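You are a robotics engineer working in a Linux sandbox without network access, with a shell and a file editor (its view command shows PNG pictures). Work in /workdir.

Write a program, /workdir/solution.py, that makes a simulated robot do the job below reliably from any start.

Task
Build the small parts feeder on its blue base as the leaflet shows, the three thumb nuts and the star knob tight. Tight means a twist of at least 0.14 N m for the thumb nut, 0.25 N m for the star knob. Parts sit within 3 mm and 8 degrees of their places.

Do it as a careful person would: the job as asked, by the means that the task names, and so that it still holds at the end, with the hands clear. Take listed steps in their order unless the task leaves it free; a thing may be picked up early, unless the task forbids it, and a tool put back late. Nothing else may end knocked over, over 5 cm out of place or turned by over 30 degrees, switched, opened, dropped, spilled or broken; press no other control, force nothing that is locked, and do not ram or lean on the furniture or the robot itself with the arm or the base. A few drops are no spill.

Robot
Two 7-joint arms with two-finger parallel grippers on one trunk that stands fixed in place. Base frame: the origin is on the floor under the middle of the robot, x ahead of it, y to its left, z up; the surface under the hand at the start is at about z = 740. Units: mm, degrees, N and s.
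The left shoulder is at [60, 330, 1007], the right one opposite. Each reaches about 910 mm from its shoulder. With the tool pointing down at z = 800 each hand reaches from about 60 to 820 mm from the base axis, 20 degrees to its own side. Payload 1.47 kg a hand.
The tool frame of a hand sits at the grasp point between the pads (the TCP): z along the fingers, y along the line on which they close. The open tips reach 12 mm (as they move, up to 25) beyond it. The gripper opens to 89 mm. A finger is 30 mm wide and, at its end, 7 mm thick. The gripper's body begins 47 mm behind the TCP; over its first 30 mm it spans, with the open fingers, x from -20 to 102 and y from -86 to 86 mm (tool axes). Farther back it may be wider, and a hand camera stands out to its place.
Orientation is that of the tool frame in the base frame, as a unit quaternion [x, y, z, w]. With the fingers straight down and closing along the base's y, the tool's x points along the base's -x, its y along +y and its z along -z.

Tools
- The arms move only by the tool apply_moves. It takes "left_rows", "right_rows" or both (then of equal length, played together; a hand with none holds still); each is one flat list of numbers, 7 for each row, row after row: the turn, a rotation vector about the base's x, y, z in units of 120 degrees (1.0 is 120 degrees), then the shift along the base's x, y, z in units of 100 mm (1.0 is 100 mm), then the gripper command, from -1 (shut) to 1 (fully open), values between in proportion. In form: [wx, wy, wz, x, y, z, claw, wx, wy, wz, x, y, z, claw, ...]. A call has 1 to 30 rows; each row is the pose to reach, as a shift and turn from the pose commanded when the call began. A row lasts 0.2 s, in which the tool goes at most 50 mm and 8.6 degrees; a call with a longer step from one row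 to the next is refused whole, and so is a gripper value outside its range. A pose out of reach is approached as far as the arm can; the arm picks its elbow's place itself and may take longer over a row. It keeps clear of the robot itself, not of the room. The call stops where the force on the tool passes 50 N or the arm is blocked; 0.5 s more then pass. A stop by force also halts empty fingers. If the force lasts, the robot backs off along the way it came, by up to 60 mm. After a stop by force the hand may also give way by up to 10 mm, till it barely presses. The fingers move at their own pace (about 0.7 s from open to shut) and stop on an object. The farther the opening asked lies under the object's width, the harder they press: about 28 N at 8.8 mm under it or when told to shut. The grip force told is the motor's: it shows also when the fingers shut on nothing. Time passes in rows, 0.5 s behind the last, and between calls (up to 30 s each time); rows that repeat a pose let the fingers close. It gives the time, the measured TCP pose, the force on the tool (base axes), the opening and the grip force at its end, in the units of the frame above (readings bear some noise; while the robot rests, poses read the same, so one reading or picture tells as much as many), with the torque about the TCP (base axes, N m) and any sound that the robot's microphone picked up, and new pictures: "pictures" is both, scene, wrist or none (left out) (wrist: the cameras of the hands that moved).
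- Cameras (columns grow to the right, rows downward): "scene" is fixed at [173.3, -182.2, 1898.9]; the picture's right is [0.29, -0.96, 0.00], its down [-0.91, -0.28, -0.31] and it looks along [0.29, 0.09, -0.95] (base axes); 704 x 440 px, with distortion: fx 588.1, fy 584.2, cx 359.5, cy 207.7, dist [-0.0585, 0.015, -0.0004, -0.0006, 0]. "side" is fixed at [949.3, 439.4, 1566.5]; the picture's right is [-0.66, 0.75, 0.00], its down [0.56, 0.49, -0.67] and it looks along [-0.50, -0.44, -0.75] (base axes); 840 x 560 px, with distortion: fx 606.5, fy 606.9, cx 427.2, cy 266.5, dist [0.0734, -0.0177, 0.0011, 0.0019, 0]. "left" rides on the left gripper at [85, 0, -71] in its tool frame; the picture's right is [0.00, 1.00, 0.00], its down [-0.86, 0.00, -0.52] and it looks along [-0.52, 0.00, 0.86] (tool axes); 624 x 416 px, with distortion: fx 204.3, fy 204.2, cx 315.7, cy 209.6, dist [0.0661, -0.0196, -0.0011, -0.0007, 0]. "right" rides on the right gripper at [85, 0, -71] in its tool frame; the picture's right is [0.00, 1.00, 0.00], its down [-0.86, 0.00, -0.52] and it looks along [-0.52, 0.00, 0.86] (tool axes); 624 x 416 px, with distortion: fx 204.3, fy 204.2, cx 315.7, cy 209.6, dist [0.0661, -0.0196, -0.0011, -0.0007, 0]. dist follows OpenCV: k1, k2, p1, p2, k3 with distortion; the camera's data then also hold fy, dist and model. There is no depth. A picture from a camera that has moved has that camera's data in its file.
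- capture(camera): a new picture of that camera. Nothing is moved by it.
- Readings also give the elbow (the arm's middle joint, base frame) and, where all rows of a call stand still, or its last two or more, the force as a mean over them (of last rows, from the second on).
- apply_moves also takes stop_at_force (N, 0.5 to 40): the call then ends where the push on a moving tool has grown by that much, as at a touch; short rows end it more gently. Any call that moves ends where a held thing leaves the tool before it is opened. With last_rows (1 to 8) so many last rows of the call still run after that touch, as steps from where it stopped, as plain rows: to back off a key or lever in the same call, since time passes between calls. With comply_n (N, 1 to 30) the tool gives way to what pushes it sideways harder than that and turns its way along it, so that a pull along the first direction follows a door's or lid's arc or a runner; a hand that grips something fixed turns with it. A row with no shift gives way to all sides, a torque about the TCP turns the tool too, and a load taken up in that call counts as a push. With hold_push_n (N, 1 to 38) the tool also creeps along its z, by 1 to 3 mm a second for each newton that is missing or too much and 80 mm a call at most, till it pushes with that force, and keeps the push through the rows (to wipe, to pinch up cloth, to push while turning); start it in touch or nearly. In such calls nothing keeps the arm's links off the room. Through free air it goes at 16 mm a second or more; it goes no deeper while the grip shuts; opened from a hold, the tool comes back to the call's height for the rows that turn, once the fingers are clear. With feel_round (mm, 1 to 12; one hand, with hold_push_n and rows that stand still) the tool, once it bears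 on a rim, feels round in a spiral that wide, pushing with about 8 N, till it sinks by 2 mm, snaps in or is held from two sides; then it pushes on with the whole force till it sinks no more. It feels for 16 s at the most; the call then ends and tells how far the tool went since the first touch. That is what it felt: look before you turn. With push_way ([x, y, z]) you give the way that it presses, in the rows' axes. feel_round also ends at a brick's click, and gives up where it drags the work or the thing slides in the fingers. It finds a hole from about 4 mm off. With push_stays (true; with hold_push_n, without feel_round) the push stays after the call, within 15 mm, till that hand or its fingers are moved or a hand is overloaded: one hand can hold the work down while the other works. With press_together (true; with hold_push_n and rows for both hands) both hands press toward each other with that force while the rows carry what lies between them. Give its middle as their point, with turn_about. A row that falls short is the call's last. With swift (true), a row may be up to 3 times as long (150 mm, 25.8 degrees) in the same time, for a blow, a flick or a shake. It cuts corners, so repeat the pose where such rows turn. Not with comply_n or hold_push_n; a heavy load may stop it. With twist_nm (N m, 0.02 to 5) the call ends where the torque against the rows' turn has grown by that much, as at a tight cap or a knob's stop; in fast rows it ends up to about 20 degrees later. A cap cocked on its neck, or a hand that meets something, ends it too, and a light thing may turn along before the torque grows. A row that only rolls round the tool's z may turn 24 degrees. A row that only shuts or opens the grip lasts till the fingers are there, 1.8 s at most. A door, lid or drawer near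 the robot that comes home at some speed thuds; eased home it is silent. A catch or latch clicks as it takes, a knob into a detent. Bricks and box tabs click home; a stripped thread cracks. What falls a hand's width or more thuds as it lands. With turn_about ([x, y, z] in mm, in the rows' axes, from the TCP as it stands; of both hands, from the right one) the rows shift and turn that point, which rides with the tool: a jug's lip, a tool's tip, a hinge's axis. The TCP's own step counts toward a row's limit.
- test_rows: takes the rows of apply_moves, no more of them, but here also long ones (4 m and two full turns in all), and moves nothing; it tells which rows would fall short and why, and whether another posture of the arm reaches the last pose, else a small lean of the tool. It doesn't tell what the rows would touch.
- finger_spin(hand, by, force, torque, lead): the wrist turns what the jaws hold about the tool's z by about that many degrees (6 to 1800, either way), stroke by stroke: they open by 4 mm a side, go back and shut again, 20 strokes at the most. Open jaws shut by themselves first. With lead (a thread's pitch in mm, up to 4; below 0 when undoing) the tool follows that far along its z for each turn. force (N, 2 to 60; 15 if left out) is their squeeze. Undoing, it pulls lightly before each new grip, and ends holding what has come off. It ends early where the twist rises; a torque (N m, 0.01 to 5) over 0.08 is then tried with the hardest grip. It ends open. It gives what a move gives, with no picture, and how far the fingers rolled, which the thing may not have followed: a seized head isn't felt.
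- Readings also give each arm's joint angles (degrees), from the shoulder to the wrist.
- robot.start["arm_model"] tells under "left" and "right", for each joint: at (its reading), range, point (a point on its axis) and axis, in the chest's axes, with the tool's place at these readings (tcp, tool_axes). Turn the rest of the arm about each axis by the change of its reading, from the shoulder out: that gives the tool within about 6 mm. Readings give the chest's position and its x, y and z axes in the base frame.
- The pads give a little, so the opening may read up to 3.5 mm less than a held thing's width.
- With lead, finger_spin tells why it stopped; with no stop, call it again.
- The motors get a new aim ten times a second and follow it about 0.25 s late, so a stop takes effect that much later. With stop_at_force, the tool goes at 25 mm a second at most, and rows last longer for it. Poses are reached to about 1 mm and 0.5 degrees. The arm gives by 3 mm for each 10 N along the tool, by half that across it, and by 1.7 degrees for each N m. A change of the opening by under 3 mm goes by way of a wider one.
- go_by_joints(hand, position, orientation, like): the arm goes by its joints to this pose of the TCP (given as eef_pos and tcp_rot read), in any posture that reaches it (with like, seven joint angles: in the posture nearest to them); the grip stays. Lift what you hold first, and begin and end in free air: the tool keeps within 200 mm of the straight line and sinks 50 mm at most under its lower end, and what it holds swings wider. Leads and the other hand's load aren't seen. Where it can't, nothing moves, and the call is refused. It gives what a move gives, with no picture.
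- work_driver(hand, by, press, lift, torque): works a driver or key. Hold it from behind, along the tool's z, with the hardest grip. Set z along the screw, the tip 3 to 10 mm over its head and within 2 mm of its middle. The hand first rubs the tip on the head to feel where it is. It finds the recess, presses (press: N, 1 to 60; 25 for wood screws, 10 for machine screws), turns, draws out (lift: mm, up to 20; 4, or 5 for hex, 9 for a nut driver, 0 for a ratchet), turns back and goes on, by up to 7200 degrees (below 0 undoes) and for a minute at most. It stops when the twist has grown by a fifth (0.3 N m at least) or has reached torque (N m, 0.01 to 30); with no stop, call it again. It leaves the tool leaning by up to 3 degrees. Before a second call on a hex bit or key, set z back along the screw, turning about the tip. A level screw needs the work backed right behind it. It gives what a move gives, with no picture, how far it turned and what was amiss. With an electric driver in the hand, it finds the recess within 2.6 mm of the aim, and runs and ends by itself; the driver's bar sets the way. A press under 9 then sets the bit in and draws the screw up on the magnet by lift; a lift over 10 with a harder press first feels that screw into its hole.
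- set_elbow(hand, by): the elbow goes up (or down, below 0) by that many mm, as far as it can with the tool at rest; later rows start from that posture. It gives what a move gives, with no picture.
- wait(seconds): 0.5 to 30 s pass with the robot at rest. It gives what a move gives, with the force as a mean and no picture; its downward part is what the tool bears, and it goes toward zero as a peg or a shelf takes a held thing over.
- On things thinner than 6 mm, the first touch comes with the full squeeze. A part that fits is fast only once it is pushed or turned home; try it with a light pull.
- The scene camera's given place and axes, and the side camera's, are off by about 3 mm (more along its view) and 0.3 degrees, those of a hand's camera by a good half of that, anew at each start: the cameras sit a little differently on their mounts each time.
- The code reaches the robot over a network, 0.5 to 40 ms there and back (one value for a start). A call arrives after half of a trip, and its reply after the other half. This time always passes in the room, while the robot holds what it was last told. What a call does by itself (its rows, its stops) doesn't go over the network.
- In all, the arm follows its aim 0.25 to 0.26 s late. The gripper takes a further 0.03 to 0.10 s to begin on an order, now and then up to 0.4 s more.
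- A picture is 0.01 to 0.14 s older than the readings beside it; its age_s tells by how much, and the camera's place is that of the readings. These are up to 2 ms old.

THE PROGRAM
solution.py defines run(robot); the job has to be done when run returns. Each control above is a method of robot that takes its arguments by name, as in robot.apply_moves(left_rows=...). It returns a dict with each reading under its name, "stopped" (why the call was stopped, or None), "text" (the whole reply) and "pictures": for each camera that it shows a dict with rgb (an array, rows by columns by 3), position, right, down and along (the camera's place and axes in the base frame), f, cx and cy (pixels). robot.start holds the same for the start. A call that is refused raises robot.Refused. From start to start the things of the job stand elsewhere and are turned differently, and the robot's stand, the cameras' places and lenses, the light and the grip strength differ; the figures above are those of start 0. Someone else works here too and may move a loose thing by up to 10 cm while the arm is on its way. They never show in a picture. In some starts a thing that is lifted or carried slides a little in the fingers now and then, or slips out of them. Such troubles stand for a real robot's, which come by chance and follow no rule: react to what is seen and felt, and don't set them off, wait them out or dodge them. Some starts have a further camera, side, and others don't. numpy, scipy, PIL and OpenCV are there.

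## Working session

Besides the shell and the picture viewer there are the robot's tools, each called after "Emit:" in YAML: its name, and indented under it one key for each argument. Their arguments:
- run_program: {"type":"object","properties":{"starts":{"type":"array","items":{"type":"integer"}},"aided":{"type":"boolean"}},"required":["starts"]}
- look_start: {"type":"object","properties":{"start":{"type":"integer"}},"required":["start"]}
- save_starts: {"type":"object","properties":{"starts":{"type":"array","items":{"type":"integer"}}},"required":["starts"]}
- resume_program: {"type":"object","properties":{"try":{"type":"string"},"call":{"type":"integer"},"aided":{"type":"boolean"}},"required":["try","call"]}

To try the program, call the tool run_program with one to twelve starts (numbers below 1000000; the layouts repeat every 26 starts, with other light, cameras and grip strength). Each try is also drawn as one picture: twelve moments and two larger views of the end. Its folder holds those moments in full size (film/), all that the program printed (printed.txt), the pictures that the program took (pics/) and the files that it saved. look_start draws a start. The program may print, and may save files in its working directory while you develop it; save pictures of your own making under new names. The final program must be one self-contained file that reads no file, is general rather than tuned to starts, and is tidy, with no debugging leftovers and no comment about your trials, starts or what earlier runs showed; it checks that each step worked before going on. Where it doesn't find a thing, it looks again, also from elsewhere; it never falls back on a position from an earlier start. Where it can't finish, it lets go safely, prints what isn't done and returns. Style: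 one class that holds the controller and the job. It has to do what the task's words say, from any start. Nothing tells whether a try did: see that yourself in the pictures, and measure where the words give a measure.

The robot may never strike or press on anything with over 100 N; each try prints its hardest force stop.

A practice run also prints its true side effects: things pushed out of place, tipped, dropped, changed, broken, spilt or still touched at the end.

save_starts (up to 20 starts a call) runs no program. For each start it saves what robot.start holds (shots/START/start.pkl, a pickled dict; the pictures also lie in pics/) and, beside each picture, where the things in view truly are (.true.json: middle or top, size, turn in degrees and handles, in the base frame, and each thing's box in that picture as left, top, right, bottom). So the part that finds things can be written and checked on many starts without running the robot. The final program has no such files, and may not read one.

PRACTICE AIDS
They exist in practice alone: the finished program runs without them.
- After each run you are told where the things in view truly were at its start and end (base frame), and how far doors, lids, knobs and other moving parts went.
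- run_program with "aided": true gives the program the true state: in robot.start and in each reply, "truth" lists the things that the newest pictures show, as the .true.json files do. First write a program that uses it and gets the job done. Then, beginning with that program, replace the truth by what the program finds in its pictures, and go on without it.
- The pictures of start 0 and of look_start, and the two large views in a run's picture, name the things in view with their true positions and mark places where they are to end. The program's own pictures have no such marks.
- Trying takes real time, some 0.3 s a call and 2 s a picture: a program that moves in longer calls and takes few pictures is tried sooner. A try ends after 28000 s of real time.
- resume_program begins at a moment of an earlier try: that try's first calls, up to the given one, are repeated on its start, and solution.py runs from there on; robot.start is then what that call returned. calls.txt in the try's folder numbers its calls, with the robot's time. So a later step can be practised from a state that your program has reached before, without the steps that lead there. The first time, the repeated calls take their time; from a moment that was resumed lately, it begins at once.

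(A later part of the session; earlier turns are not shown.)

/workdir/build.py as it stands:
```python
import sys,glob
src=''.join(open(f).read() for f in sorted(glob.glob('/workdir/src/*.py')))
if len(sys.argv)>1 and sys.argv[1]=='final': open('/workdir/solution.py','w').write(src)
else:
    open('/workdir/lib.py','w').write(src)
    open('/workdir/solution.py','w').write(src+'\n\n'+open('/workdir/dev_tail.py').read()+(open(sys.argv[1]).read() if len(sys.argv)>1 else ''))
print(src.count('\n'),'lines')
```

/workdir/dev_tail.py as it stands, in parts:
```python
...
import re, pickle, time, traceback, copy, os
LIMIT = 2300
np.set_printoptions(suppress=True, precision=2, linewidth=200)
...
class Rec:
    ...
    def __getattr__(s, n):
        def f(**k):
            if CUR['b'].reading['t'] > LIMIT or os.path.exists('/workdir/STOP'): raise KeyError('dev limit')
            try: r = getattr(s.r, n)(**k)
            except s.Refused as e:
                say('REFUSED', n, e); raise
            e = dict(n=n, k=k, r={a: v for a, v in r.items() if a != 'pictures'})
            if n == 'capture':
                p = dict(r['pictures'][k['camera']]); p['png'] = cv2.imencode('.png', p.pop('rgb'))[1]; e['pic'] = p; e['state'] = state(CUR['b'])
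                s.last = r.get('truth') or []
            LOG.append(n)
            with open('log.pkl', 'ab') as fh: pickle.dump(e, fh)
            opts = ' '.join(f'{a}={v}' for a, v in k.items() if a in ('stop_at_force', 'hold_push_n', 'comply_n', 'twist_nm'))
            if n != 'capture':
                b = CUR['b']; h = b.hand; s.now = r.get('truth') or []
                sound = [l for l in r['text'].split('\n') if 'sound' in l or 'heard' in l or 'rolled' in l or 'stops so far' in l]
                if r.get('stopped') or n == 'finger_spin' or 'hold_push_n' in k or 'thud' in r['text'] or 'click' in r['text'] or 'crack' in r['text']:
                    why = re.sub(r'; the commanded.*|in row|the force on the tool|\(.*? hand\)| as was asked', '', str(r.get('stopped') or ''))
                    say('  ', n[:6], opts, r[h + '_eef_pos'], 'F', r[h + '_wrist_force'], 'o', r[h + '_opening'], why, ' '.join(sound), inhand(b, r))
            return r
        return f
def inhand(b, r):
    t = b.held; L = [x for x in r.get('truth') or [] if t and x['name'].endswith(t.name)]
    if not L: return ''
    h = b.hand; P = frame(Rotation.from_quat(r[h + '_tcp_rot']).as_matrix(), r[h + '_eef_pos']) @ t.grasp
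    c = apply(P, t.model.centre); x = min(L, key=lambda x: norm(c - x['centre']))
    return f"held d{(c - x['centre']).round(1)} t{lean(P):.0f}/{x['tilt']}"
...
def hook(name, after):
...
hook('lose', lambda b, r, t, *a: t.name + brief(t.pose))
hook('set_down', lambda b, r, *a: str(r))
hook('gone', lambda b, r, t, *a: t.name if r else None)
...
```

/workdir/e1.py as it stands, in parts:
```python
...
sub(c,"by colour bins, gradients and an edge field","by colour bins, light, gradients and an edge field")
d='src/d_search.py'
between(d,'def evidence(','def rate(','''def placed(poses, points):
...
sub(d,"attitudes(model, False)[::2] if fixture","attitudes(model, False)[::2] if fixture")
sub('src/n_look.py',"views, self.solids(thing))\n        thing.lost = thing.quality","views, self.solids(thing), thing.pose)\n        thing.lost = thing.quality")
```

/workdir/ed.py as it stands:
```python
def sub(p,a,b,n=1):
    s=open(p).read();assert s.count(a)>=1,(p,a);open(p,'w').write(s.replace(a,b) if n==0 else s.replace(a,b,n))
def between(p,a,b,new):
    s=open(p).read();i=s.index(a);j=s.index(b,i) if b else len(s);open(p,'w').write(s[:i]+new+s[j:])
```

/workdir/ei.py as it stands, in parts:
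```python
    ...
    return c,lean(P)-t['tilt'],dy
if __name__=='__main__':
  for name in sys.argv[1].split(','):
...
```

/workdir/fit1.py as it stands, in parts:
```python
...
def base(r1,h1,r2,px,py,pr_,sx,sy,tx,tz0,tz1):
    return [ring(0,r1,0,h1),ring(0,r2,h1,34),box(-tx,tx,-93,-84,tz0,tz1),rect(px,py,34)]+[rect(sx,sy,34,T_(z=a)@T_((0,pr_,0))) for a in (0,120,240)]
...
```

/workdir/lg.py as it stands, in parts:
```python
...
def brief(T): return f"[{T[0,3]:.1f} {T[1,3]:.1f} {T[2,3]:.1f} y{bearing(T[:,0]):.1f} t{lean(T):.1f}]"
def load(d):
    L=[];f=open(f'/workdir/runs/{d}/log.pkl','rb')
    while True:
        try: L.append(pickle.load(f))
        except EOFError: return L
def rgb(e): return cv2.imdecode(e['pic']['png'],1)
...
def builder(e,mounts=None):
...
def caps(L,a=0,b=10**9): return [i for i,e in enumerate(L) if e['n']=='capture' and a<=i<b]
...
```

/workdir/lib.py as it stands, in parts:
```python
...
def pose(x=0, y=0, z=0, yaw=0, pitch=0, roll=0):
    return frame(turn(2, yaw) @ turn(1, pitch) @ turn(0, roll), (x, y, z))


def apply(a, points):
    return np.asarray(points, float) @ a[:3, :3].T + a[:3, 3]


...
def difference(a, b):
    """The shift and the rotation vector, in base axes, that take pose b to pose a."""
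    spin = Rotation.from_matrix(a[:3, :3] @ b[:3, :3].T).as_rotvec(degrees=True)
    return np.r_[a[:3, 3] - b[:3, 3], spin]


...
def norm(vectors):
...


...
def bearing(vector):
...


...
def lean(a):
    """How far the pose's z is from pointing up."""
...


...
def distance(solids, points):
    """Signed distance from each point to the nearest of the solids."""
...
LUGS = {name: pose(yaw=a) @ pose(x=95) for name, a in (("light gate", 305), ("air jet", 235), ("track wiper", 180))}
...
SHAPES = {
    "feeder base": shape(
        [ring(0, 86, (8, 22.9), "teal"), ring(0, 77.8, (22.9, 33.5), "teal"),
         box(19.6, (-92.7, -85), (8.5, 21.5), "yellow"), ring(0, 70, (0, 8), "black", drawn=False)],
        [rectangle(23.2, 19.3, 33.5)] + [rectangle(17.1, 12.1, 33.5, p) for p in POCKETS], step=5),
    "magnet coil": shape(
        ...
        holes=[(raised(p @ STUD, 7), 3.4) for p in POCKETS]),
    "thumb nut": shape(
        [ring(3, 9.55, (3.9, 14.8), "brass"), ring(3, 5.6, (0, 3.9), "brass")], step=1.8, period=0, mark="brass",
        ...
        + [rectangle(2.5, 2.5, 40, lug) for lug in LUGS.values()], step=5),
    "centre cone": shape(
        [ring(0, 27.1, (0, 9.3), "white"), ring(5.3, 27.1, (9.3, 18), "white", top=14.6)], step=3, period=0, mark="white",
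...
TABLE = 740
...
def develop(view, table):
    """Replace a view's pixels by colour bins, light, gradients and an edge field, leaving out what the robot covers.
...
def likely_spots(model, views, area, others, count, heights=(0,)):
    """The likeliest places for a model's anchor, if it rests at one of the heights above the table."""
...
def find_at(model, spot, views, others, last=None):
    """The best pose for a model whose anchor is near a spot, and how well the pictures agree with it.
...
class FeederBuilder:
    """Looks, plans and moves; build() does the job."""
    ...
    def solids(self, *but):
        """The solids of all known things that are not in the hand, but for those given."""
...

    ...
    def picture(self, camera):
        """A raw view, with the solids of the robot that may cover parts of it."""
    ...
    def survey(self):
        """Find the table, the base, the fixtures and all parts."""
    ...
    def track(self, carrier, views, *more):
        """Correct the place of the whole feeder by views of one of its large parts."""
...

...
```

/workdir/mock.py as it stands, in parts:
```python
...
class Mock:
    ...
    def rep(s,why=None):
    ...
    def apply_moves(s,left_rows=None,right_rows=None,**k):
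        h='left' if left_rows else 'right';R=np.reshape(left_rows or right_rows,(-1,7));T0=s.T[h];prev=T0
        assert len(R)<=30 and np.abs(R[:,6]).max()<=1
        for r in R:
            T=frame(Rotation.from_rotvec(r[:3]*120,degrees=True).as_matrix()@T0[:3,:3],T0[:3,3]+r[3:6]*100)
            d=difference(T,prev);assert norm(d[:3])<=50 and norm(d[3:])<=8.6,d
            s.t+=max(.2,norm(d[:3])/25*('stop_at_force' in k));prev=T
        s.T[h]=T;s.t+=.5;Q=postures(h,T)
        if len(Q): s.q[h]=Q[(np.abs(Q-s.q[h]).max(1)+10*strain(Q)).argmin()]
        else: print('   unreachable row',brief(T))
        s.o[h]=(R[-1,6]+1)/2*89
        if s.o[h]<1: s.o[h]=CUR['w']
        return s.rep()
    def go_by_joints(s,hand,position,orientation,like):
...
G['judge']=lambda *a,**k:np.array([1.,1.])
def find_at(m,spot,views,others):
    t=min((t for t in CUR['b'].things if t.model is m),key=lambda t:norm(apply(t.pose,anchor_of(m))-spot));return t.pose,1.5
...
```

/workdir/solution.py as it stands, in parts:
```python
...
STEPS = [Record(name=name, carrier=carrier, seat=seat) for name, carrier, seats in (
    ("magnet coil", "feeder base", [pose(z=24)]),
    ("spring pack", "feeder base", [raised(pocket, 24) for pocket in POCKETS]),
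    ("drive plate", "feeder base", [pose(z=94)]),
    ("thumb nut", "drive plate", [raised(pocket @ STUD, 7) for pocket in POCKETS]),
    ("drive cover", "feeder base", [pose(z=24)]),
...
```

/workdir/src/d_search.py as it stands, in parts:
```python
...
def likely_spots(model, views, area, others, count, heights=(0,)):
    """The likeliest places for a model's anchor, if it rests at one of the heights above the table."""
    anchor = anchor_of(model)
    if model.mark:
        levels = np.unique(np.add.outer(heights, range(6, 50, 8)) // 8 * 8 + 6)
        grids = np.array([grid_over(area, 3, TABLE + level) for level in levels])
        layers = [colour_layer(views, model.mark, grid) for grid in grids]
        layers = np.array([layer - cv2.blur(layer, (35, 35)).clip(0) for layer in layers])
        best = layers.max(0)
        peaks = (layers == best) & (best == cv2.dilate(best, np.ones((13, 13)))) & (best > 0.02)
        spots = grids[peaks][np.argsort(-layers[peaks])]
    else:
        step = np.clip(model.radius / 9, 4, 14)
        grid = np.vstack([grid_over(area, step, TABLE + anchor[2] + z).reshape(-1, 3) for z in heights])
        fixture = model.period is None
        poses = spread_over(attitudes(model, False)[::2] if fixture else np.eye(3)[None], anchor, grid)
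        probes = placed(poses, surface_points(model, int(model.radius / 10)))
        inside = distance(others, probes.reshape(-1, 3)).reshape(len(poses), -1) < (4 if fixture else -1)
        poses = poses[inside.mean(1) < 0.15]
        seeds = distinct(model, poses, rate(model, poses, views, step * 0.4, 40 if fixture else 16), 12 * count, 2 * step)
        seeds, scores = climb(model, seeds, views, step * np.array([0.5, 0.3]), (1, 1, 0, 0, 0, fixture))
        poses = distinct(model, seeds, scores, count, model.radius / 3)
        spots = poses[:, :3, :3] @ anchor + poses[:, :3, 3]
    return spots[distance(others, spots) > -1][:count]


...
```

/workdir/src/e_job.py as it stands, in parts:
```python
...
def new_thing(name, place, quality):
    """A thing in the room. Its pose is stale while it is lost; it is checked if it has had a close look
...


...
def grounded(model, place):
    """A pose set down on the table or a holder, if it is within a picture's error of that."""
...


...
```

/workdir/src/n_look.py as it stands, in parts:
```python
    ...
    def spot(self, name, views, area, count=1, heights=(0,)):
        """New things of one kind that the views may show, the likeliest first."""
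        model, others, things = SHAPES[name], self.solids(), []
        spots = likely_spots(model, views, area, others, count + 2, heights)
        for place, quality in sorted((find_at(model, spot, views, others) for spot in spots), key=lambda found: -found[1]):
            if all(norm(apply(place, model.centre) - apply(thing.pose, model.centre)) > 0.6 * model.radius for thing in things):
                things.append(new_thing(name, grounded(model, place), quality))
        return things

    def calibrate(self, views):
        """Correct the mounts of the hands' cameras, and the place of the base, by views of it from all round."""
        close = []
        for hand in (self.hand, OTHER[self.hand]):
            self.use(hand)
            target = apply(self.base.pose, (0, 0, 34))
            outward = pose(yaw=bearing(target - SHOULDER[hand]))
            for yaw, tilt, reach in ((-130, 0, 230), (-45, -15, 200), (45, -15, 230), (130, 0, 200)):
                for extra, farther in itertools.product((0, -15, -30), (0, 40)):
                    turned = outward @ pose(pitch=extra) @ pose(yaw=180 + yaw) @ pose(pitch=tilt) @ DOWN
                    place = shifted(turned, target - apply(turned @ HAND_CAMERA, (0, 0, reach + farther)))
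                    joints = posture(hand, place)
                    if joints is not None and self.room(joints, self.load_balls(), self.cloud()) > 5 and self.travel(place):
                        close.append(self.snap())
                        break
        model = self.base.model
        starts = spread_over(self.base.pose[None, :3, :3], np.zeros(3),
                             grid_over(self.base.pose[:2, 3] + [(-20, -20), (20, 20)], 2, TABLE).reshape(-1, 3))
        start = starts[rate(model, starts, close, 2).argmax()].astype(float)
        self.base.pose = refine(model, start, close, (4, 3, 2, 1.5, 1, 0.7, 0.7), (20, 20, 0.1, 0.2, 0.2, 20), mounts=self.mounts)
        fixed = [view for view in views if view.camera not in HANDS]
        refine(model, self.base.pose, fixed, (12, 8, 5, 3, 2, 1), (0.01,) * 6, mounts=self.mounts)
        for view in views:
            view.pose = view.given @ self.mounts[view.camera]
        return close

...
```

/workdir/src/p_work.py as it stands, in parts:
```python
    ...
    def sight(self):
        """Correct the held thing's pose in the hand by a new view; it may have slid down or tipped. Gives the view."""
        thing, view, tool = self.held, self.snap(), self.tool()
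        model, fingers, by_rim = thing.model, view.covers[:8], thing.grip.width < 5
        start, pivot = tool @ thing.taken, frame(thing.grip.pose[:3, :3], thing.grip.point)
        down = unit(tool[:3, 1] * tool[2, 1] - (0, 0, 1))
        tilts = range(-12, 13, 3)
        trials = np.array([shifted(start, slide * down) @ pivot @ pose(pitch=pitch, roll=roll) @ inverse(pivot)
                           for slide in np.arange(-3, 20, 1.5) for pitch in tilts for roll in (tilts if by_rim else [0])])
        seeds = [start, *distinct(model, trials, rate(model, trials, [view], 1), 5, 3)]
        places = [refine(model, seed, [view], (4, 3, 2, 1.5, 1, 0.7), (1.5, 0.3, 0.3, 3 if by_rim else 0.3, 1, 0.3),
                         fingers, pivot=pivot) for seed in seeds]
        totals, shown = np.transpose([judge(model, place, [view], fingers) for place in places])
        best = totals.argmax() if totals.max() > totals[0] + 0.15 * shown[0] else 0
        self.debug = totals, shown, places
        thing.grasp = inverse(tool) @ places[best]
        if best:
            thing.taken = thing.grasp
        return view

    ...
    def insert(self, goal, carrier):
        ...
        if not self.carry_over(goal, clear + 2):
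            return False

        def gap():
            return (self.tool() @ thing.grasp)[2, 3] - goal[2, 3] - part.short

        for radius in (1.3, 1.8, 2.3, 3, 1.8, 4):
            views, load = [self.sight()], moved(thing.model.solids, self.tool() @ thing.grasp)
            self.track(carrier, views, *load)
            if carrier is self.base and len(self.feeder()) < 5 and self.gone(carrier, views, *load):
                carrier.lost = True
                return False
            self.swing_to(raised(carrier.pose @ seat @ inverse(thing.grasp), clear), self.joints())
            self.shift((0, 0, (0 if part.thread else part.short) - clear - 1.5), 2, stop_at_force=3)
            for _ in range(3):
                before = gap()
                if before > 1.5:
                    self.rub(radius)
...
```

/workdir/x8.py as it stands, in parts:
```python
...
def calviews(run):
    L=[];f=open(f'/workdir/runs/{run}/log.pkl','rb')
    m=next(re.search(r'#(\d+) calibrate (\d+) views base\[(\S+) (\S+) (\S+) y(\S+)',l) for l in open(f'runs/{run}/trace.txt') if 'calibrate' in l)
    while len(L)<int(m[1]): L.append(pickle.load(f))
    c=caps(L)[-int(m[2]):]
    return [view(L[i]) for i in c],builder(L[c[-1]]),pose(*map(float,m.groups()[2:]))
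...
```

```bash
cd /workdir && export OMP_NUM_THREADS=1 OPENBLAS_NUM_THREADS=1 && python3 - <<'E'
from ed import *
sub('src/p_work.py','''        best = totals.argmax() if totals.max() > totals[0] + 0.15 * shown[0] else 0
        self.debug = totals, shown, places
''','''        best = totals.argmax() if totals.max() > max(1.4 * totals[0] + 0.22 * shown[0], 0.6 * shown[0]) else 0
''')
sub('src/p_work.py','''            self.track(carrier, views, *load)
''','''            if norm(difference(thing.grasp @ thing.grip.pose, np.eye(4))[3:]) > 5:
                return False
            self.track(carrier, views, *load)
''')
E
python3 build.py
cat > sv.py <<'E'
# replay of the survey on logged pictures: sv.py RUNS
from lg import *
import re
def head(run):
    tr=open(f'runs/{run}/trace.txt').read()
    cal=re.search(r'#(\d+) calibrate (\d+) views',tr);end=int(re.search(r'#(\d+) spot clamp washer',tr)[1])
    L=[];f=open(f'/workdir/runs/{run}/log.pkl','rb')
    while len(L)<end: L.append(pickle.load(f))
    c=caps(L);k=len([i for i in c if i<int(cal[1])]);n=int(cal[2])
    return [[L[i] for i in part] for part in (c[:k-n],c[k-n:k],c[k:])]
def raw(b,e):
    b.reading=dict(e['state']['reading']);cam=e['k']['camera'];b.robot.capture=lambda camera:dict(pictures={camera:dict(e['pic'],rgb=rgb(e))})
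    return b.picture(cam)
def replay(run):
    A,B,C=head(run);b=builder(A[0]);b.things=[];sweeps=[A,C];B=list(B)
    T={}
    for e in A+B+C:
        for t in e['r'].get('truth') or []: T[t['name'],tuple(np.round(np.array(t['centre'])/4))]=t
    b.sweep=lambda places:[raw(b,e) for e in sweeps.pop(0)];b.use=lambda h:setattr(b,'hand',h);b.room=lambda *a:99
    b.travel=lambda p:bool(B) and B[0]['k']['camera']==b.hand
    b.snap=lambda:develop(raw(b,B.pop(0)),b.tints[b.hand])
    b.survey();return b,list(T.values())
if __name__=='__main__':
  for run in sys.argv[1:]:
    c0=time.process_time();b,T=replay(run);out=[]
    for t in b.things:
        c=apply(t.pose,t.model.centre);L=[x for x in T if x['name'].endswith(t.name)]
        if t.name in('holders','leaflet') or not L: out.append(f'{t.name.split()[-1]} q{t.quality:.1f}');continue
        x=min(L,key=lambda x:norm(c-x['centre']));d=norm(c-x['centre']);p=t.model.period
        dy=(bearing(t.pose[:,0])-x['yaw']-180*(t.name in LUGS)+p/2)%p-p/2 if p and x['tilt']<20 else 0
        bad=d>4.5 or abs(dy)>6 or abs(lean(t.pose)-x['tilt'])>12
        out.append(f"{t.name.split()[-1]} q{t.quality:.1f}"+'?'*int(t.lost)+f" BAD(d{d:.0f} y{dy:.0f} t{lean(t.pose):.0f}/{x['tilt']})"*int(bad))
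    print(run,f'{time.process_time()-c0:.0f}s',brief(b.base.pose),', '.join(out),flush=True)
E
(python3 sv.py 011_start7 011_start4 011_start12 011_start19 > o1.txt 2>&1 &  python3 sv.py 011_start0 011_start2 011_start13 011_start14 > o2.txt 2>&1; wait); cat o1.txt o2.txt
```

```text
1952 lines
011_start7 94s [505.5 -26.0 740.0 y-89.1 t0.2] base q1.2, leaflet q1.0, cover q1.6, bowl q1.0, plate q2.0, holders q1.1, coil q1.6, pack q0.9, pack q0.8, pack q0.7, gate q1.3, wiper q1.1, jet q1.2, nut q1.8, nut q1.7, nut q1.5, cone q1.5, knob q1.0, washer q1.0
011_start4 82s [459.9 -129.9 740.0 y-90.0 t0.1] base q1.4, leaflet q1.4, cover q1.6, bowl q1.1, plate q2.0, holders q1.1, coil q1.4, pack q0.9, pack q0.7, pack q0.7, gate q1.5, wiper q1.3, jet q1.4, nut q1.8, nut q1.7, nut q1.4, cone q1.7, knob q1.0, washer q1.0
011_start12 81s [460.2 -80.0 740.0 y-90.0 t0.2] base q1.5, leaflet q1.0, cover q1.5, bowl q0.9?, plate q2.1, holders q1.2, coil q1.5, pack q1.1, pack q1.0, pack q0.8, gate q1.5, wiper q1.1, jet q1.2, nut q1.7, nut q1.6, nut q1.5, cone q1.6, knob q1.0, washer q1.0
011_start19 80s [667.8 -97.3 740.0 y-102.2 t0.1] base q0.9, leaflet q1.6, cover q1.4, bowl q1.2, plate q1.6, holders q1.0, coil q1.3, pack q0.8, pack q0.6, pack q0.5, gate q1.4, wiper q1.2, jet q1.4, nut q1.9, nut q1.6, nut q0.9 BAD(d89 y0 t90/0), cone q0.5? BAD(d76 y0 t90/0), knob q0.9, washer q0.9
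011_start0 102s [531.9 -64.0 740.0 y3.2 t0.1] base q1.5, leaflet q1.2, cover q1.6, bowl q1.2, plate q1.8, holders q1.2, coil q1.5, pack q1.2, pack q1.0, pack q0.9, gate q1.3, wiper q1.3, jet q1.4, nut q1.9, nut q1.7, nut q1.4, cone q1.6, knob q0.9, washer q0.8
011_start2 85s [459.9 -79.8 740.0 y-90.0 t0.1] base q1.6, leaflet q1.5, cover q1.4, bowl q1.0, plate q2.1, holders q0.3, coil q1.4, pack q1.0, pack q0.9, pack q0.8, gate q1.5, wiper q1.2, jet q1.0, nut q1.8, nut q1.3, nut q0.1? BAD(d175 y0 t90/180), cone q1.8, knob q0.7, washer q-1.1? BAD(d76 y0 t0/0)
011_start13 87s [535.1 20.8 740.0 y-174.2 t0.2] base q1.5, leaflet q1.5, cover q1.4, bowl q1.0, plate q1.9, holders q1.2, coil q1.4, pack q1.0, pack q1.0, pack q0.6, gate q1.3, wiper q1.3, jet q1.4, nut q1.7, nut q1.6, nut q1.5, cone q1.7, knob q0.7, washer q1.0
011_start14 81s [459.9 -30.1 740.0 y-89.9 t0.3] base q1.6, leaflet q1.1, cover q1.5, bowl q1.0, plate q1.9, holders q1.1, coil q1.5, pack q1.1, pack q0.9, pack q0.5, gate q1.4, wiper q1.2, jet q1.2, nut q1.6, nut q1.6, nut q0.1? BAD(d64 y0 t90/0), cone q1.6, knob q0.9, washer q1.0
```

```bash
cd /workdir && export OMP_NUM_THREADS=1 OPENBLAS_NUM_THREADS=1 && grep -h "spot holders\|spot thumb\|spot centre" runs/011_start{2,14,19}/trace.txt | cut -c1-260 | head -12
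cat > y6.py <<'E'
from sv import *
import lib
run=sys.argv[1];keep={}
_s=FeederBuilder.spot
def spot(b,name,views,area,count=1,heights=(0,)):
    keep[name]=(views,area,b.solids(),count,heights);return _s(b,name,views,area,count,heights)
FeederBuilder.spot=spot
b,T=replay(run);pickle.dump((keep,[(t.name,t.pose,t.quality) for t in b.things],T),open(f'/tmp/sv_{run}.pkl','wb'))
E
(python3 y6.py 011_start2 & python3 y6.py 011_start19; wait;  python3 y6.py 011_start14)
cat > y7.py <<'E'
from lg import *
for run,name in(('011_start2','holders'),('011_start14','thumb nut'),('011_start19','thumb nut'),('011_start19','centre cone')):
    keep,th,T=pickle.load(open(f'/tmp/sv_{run}.pkl','rb'));V,area,o,count,h=keep[name];m=SHAPES[name]
    print(run,name,area.tolist(),[(t['centre'],t['tilt']) for t in T if t['name'].endswith(name.replace('holders','washer'))])
    for s in likely_spots(m,V,area,o,count+6,h):
        P,q=find_at(m,s,V,o);print('   ',s.round(),brief(P),round(q,2))
E
python3 y7.py
```

```text
   93.7 #72 spot holders q1.12[291.5 -255.3 740.1 y0.1 t0.1] (13.5s)
   93.7 #72 spot thumb nut q1.45[596.0 -152.5 740.0 y73.1 t0.0]; q1.20[292.8 -333.3 740.0 y47.2 t0.0]; q1.03[227.2 -188.5 754.9 y-150.7 t178.5]; q0.05[588.7 40.2 764.9 y174.5 t83.2]; q-0.19[691.5 -216.4 768.3 y-6.2 t176.8] (7.9s)
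   93.7 #72 spot centre cone q1.83[458.5 74.1 740.1 y-122.9 t0.2]; q0.33[309.3 231.3 758.1 y-118.9 t41.9] (6.6s)
  843.5 #402 spot thumb nut q1.03[294.3 266.3 741.4 y102.3 t14.1] (0.5s)
   89.3 #70 spot holders q1.08[291.6 -205.9 740.8 y0.2 t0.1] (13.4s)
   89.3 #70 spot thumb nut q1.20[227.1 -12.2 740.0 y20.9 t0.0]; q1.17[311.8 -15.2 748.0 y-17.7 t0.0]; q0.95[327.4 108.6 748.0 y3.3 t0.0]; q0.08[363.9 -40.5 757.2 y-84.8 t87.3]; q-0.03[667.3 -154.4 758.1 y156.5 t93.0] (6.4s)
   89.3 #70 spot centre cone q1.66[592.4 117.3 740.1 y2.4 t0.2]; q0.49[665.8 -195.7 766.5 y147.3 t78.1]; q0.24[352.0 479.6 744.8 y-92.7 t0.0] (5.5s)
   92.3 #72 spot holders q0.78[494.0 -254.4 740.8 y0.2 t0.2] (14.7s)
   92.3 #72 spot thumb nut q0.84[492.7 -70.3 748.0 y40.6 t0.0]; q0.51[491.7 -146.5 749.0 y-55.3 t9.8]; q-0.00[570.2 -88.1 757.0 y15.4 t85.4]; q-0.19[883.8 -303.8 755.1 y-51.9 t65.2]; q-0.29[642.9 -260.6 769.9 y-32.2 t0.0] (6.4s)
   92.3 #72 spot centre cone q0.68[872.5 104.7 740.0 y-122.1 t0.1]; q0.21[490.8 263.6 761.0 y141.4 t165.6]; q0.12[480.2 337.3 740.0 y6.8 t0.0] (5.5s)
  438.8 #275 spot thumb nut q1.06[580.2 -248.7 760.2 y115.5 t177.9]; q-0.20[721.4 -215.3 799.0 y123.0 t20.9]; q-0.50[525.2 -92.6 823.2 y19.1 t153.0] (1.6s)
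011_start2 holders [[215.0, -670.0], [890.0, 515.0]] [([292.0, -255.0, 758.0], 0)]
    [257. -86. 750.] [292.2 -337.1 740.1 y0.1 t0.2] 0.32
    [206. 218. 750.] [38.8 61.8 740.1 y-8.6 t0.1] 0.01
    [ 424. -196.  750.] [291.5 -255.3 739.1 y0.1 t0.1] 1.1
    [210. 469. 750.] [121.2 273.2 740.4 y-0.1 t0.1] -0.2
    [825. 238. 750.] [859.6 116.5 739.9 y-0.1 t0.0] -0.39
    [251. 266. 750.] [126.5 87.0 742.6 y0.9 t0.6] -0.01
011_start14 thumb nut [[215.0, -620.0], [895.0, 565.0]] [([312.0, -15.0, 755.0], 0), ([328.0, 109.0, 755.0], 0), ([227.0, -12.0, 747.0], 0)]
    [230. -14. 746.] [227.1 -12.1 740.5 y-10.3 t0.0] 1.64
    [311. -14. 754.] [311.8 -15.2 748.0 y10.9 t0.0] 1.65
    [371. -44. 762.] [363.2 -40.3 759.4 y-3.1 t90.0] 0.12
    [371. -20. 762.] [381.9 -19.9 760.4 y0.7 t90.1] 0.05
    [ 659. -164.  762.] [656.1 -165.4 757.1 y176.4 t90.0] -0.5
    [866.  19. 778.] [856.6 20.8 772.6 y-12.1 t43.0] -0.57
    [683.  10. 786.] [683.9 4.5 787.8 y-137.9 t90.0] -0.21
    [ 620. -125.  754.] [609.4 -117.7 751.0 y102.5 t90.0] 0.09
    [659.  28. 762.] [655.6 30.3 748.9 y4.9 t43.0] -0.21
011_start19 thumb nut [[415.0, -670.0], [980.0, 515.0]] [([492.0, -147.0, 755.0], 0), ([491.0, -70.0, 755.0], 0), ([577.0, -241.0, 755.0], 0)]
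    [490. -70. 754.] [490.5 -70.1 748.5 y-2.0 t0.0] 1.87
    [ 493. -145.  754.] [491.8 -146.5 748.3 y171.8 t0.0] 1.63
    [574. -88. 754.] [571.0 -85.9 751.3 y-9.6 t90.0] 0.86
    [ 889. -310.  762.] [888.1 -315.8 755.1 y69.2 t90.0] 0.07
    [ 904. -136.  786.] [906.2 -145.3 786.7 y77.1 t90.0] -0.07
    [ 877. -118.  762.] [871.1 -113.7 753.8 y-14.0 t43.0] -0.34
    [ 640. -262.  786.] [639.3 -276.7 781.0 y101.0 t90.0] -0.23
    [ 616. -238.  770.] [609.9 -249.1 771.3 y35.5 t90.0] -0.53
011_start19 centre cone [[415.0, -670.0], [980.0, 515.0]] [([875.0, 100.0, 749.0], 0)]
    [481. 254. 754.] [489.0 258.5 762.4 y-114.1 t145.0] 0.15
    [877.  23. 762.] [889.3 20.6 773.8 y108.0 t90.0] 0.48
    [ 886. -343.  778.] [889.0 -343.4 773.8 y-160.0 t118.0] 0.3
    [886. 110. 754.] [874.5 99.9 740.4 y-6.0 t0.3] 1.55
    [862. 110. 754.] [874.6 100.0 758.6 y-4.0 t180.0] 0.9
    [877. -94. 762.] [874.4 -81.7 771.2 y-98.7 t90.0] 0.03
    [ 880. -163.  762.] [876.1 -175.8 771.3 y10.1 t90.0] 0.25
```

```bash
cd /workdir && export OMP_NUM_THREADS=1 OPENBLAS_NUM_THREADS=1 && python3 - <<'E'
from ed import *
sub('src/d_search.py','''        best = layers.max(0)
''','''        layers[layers > 0.02] *= distance(others, grids[layers > 0.02]) > 2 - 3 * (grids[layers > 0.02][:, 2] < TABLE + 25)
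        best = layers.max(0)
''')
sub('src/d_search.py','''        layers[layers > 0.02] *= distance(others, grids[layers > 0.02]) > 2 - 3 * (grids[layers > 0.02][:, 2] < TABLE + 25)
''','''        layers[layers > 0.02] *= distance(others, grids[layers > 0.02]) > 1
''')
sub('src/d_search.py','np.ones((13, 13))','np.ones((9, 9))')
sub('src/d_search.py','12 * count, 2 * step)','40 + 4 * count, 2 * step)')
between('src/n_look.py','        model, others, things = SHAPES[name], self.solids(), []','    def calibrate(','''        model, others, found, things = SHAPES[name], self.solids(), [], []
        for spot in likely_spots(model, views, area, others, count + 9, heights):
            found.append(find_at(model, spot, views, others))
            things = []
            for place, quality in sorted(found, key=lambda pair: -pair[1]):
                if all(norm(apply(place, model.centre) - apply(other.pose, model.centre)) > 0.6 * model.radius for other in things):
                    things.append(new_thing(name, grounded(model, place), quality))
            if len(found) > count and sum(thing.quality > 0.95 for thing in things) >= count:
                break
        return things

''')
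E
python3 build.py; python3 y7.py | awk '/^011/{print;n=0;next}{if(n++<5)print}'
```

```text
1957 lines
011_start2 holders [[215.0, -670.0], [890.0, 515.0]] [([292.0, -255.0, 758.0], 0)]
    [257. -86. 750.] [292.2 -337.1 740.1 y0.1 t0.2] 0.32
    [206. 218. 750.] [38.8 61.8 740.1 y-8.6 t0.1] 0.01
    [ 424. -196.  750.] [291.5 -255.3 739.1 y0.1 t0.1] 1.1
    [210. 469. 750.] [121.2 273.2 740.4 y-0.1 t0.1] -0.2
    [825. 238. 750.] [859.6 116.5 739.9 y-0.1 t0.0] -0.39
011_start14 thumb nut [[215.0, -620.0], [895.0, 565.0]] [([312.0, -15.0, 755.0], 0), ([328.0, 109.0, 755.0], 0), ([227.0, -12.0, 747.0], 0)]
    [230. -14. 746.] [227.1 -12.1 740.5 y-10.3 t0.0] 1.64
    [311. -14. 754.] [311.8 -15.2 748.0 y10.9 t0.0] 1.65
    [332. 109. 754.] [327.6 108.6 747.9 y-176.1 t0.1] 1.39
    [866.  19. 778.] [856.6 20.8 772.6 y-12.1 t43.0] -0.57
    [ 662. -164.  762.] [655.7 -165.6 756.7 y105.8 t90.0] -0.34
011_start19 thumb nut [[415.0, -670.0], [980.0, 515.0]] [([492.0, -147.0, 755.0], 0), ([491.0, -70.0, 755.0], 0), ([577.0, -241.0, 755.0], 0)]
    [490. -70. 754.] [490.5 -70.1 748.5 y-2.0 t0.0] 1.87
    [ 577. -241.  754.] [577.1 -241.3 748.6 y154.6 t0.0] 1.58
    [ 493. -145.  754.] [491.8 -146.5 748.3 y171.8 t0.0] 1.63
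    [574. -85. 754.] [571.1 -85.9 751.1 y-96.8 t90.0] 0.88
    [ 892. -310.  762.] [885.9 -315.2 753.2 y121.5 t90.0] -0.03
011_start19 centre cone [[415.0, -670.0], [980.0, 515.0]] [([875.0, 100.0, 749.0], 0)]
    [481. 254. 754.] [489.0 258.5 762.4 y-114.1 t145.0] 0.15
    [877.  23. 762.] [889.3 20.6 773.8 y108.0 t90.0] 0.48
    [ 886. -343.  778.] [889.0 -343.4 773.8 y-160.0 t118.0] 0.3
    [475. 335. 754.] [483.4 332.0 744.3 y6.8 t0.0] -0.01
    [886. 110. 754.] [874.5 99.9 740.4 y-6.0 t0.3] 1.55
```

```bash
cd /workdir && export OMP_NUM_THREADS=1 OPENBLAS_NUM_THREADS=1 && python3 - <<'E'
from ed import *
sub('dev_tail.py',"if r.get('stopped') or n == 'finger_spin' or","if r.get('stopped') or 'twist_nm' in k or")
sub('dev_tail.py',"'o', r[h + '_opening'], why,","'o', r[h + '_opening'], (f\"T{r[h + '_ft_torque'][2]} g{r[h + '_grip_force']} j{r[h + '_joint angles'][6]} {near(r, h)}\" if 'twist_nm' in k else ''), why,")
sub('dev_tail.py',"def inhand(","""def near(r, h):
    L = r.get('truth') or []
    if not L: return ''
    x = min(L, key=lambda x: norm(np.array(r[h + '_eef_pos']) - x['centre']) + 99 * (x['name'].split()[-1] not in ('nut', 'knob')))
    return f"{x['centre']} y{x['yaw']} base{[(t['centre'][:2], t['yaw']) for t in L if t['name'].endswith('base')]}"
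def inhand(""")
sub('dev_tail.py',"hook('set_down'","hook('tighten', lambda b, r, *a: str(r))\nhook('free_roll', lambda b, r, *a: str(r))\nhook('set_down'")
sub('dev_tail.py',"LIMIT = 2300","LIMIT = 1500")
sub('mock.py',"d=difference(T,prev);assert norm(d[:3])<=50 and norm(d[3:])<=8.6,d","d=difference(T,prev);assert norm(d[:3])<=50 and norm(d[3:])<=(24 if norm(d[:3])<1e-6 else 8.6),d")
sub('mock.py',"""        if s.o[h]<1: s.o[h]=CUR['w']
        return s.rep()""","""        if s.o[h]<CUR.get('w',0)-3: s.o[h]=CUR['w']
        if 'twist_nm' in k:
            s.k=getattr(s,'k',0)+1
            if s.k%5>2: return s.rep('twist')
        return s.rep()""")
sub('mock.py',"def find_at(m,spot,views,others):","G['polish']=lambda m,p,*a:p\nG['rate']=lambda m,p,*a:np.zeros(len(p))\nG['likeliest']=lambda m,p,*a:(p[0],1.5)\ndef find_at(m,spot,views,others,last=None):")
E
cat > short.py <<'E'
STEPS[:] = [s for i, s in enumerate(STEPS) if i not in (0, 6, 7, 8)]
E
cat build.py; python3 build.py short.py; tail -3 solution.py; timeout 500 python3 mock.py 27; grep -v "^.*sight\|inspect" /tmp/mock/27.txt | cut -c1-170 | tail -32
```

```text
import sys,glob
src=''.join(open(f).read() for f in sorted(glob.glob('/workdir/src/*.py')))
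if len(sys.argv)>1 and sys.argv[1]=='final': open('/workdir/solution.py','w').write(src)
else:
    open('/workdir/lib.py','w').write(src)
    open('/workdir/solution.py','w').write(src+'\n\n'+open('/workdir/dev_tail.py').read()+(open(sys.argv[1]).read() if len(sys.argv)>1 else ''))
print(src.count('\n'),'lines')
1957 lines
    except Exception: say(traceback.format_exc()); print(traceback.format_exc()[-300:])
    say('END'); flush(); import resource; print('t', b.reading['t'], 'cpu', round(time.process_time()), 'MB', resource.getrusage(0).ru_maxrss // 1024)
STEPS[:] = [s for i, s in enumerate(STEPS) if i not in (0, 6, 7, 8)]
27 t 523 calls 382 cpu 41 rests 0 failed 0 open 0
  255.3 #0 plan centre cone FIT right c3.9 w54 take[588.1 42.4 765.1 y-80.6 t179.8] o68 leave[487.9 -160.7 896.3 y-62.7 t179.8] o68 goal[488.0 -160.8 872.1 y87.3 t0.2] (0
  261.2 #0 plan centre cone FIT right c4.0 w54 take[588.1 42.4 764.3 y-80.6 t179.8] o68 leave[487.9 -160.7 896.3 y-62.7 t179.8] o68 goal[488.0 -160.8 872.1 y87.3 t0.2] (0
  271.7 #0 pick centre cone True o54.0 g0 F[0, 0, 0]  (0.1s)
  286.1 #0 insert True at[ 0.   0.   0.3 -0.  -0.  -0. ]  (0.4s)
  294.6 #0 seated centre cone True q1.50 off[-0.  0.  0. -0.  0.  0.]  ==== (0.0s)
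  294.6 #0 plan clamp washer FIT left c5.4 w27.8 take[342.4 -304.7 779.7 y-139.7 t180.0] o42 leave[487.9 -160.7 916.2 y-122.7 t179.8] o42 goal[487.9 -160.8 890.1 y27.3 t0
  307.6 #0 plan clamp washer FIT left c4.7 w27.8 take[342.4 -304.7 778.1 y-139.7 t180.0] o42 leave[487.9 -160.7 916.2 y-122.7 t179.8] o42 goal[487.9 -160.8 890.1 y27.3 t0
  317.8 #0 pick clamp washer True o27.8 g0 F[0, 0, 0]  (0.1s)
  326.9 #0 insert True at[ 0.   0.   2.5  0.   0.  -0. ]  (0.2s)
  334.3 #0 seated clamp washer True q1.50 off[-0.  0.  0.  0.  0.  0.]  ==== (0.0s)
  334.3 #0 plan star knob FIT left c2.3 w37.8 take[498.0 40.5 779.5 y-33.3 t179.9] o52 leave[487.8 -160.7 932.5 y-32.7 t179.8] o52 goal[487.9 -160.7 893.1 y147.3 t0.2] (0
  340.6 #0 plan star knob FIT left c2.3 w37.8 take[498.0 40.5 779.4 y-33.3 t179.9] o52 leave[487.8 -160.7 932.5 y-32.7 t179.8] o52 goal[487.9 -160.7 893.1 y147.3 t0.2] (0
  350.9 #0 pick star knob True o37.8 g0 F[0, 0, 0]  (0.2s)
  360.9 #0 insert True at[-0.  -0.  -1.5 -0.  -0.  -0. ]  (0.3s)
  360.9 #0 free_roll (-70, 80) (0.0s)
  395.1 #0 tighten True (0.1s)
  401.8 #0 seated star knob True q1.50 off[-0.  0.  0.  0.  0. -0.]  ==== (0.0s)
  401.8 #0 plan light gate FIT left c7.2 w18 take[628.8 -108.8 785.4 y63.9 t168.1] o32 leave[568.7 -109.4 938.1 y-147.6 t167.9] o32 goal[568.2 -109.9 892.3 y-147.7 t0.2] 
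  407.8 #0 plan light gate FIT left c7.2 w18 take[628.8 -108.8 785.9 y63.9 t168.1] o32 leave[568.7 -109.4 938.1 y-147.6 t167.9] o32 goal[568.2 -109.9 892.3 y-147.7 t0.2] 
  420.4 #0 pick light gate True o18.0 g0 F[0, 0, 0]  (0.3s)
  435.5 #0 insert True at[-0.  0.  3.  0.  0. -0.]  (0.5s)
  443.5 #0 seated light gate True q1.50 off[ 0.  0.  0. -0.  0.  0.]  ==== (0.0s)
  443.5 #0 plan air jet FIT right c4.6 w18 take[637.6 -421.2 786.3 y-43.1 t180.0] o32 leave[569.3 -223.6 937.8 y142.3 t179.8] o32 goal[563.1 -218.8 892.5 y142.3 t0.2] (0.
  452.7 #0 plan air jet FIT right c4.0 w18 take[640.2 -423.6 785.3 y-43.1 t180.0] o32 leave[566.6 -221.5 937.8 y142.3 t179.8] o32 goal[563.1 -218.8 892.5 y142.3 t0.2] (0.
  461.5 #0 pick air jet True o18.0 g0 F[0, 0, 0]  (0.1s)
  474.5 #0 insert True at[-0.  0.  3. -0. -0. -0.]  (0.1s)
  481.6 #0 seated air jet True q1.50 off[-0.  0.  0. -0.  0. -0.]  ==== (0.0s)
  481.6 #0 plan track wiper FIT right c4.4 w18 take[649.4 -341.0 786.0 y-148.2 t180.0] o32 leave[483.2 -260.1 937.6 y87.3 t179.8] o32 goal[483.5 -255.6 892.3 y87.3 t0.2] 
  486.7 #0 plan track wiper FIT right c4.4 w18 take[649.4 -341.0 785.3 y-148.2 t180.0] o32 leave[483.2 -260.1 937.6 y87.3 t179.8] o32 goal[483.5 -255.6 892.3 y87.3 t0.2] 
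  498.0 #0 pick track wiper True o18.0 g0 F[0, 0, 0]  (0.1s)
  512.2 #0 insert True at[0. 0. 3. 0. 0. 0.]  (0.2s)
  519.6 #0 seated track wiper True q1.50 off[-0.  0.  0. -0.  0.  0.]  ==== (0.0s)
```

```bash
cd /workdir && rm -f STOP; cp -r src src_old4
```

```text
(no output)
```

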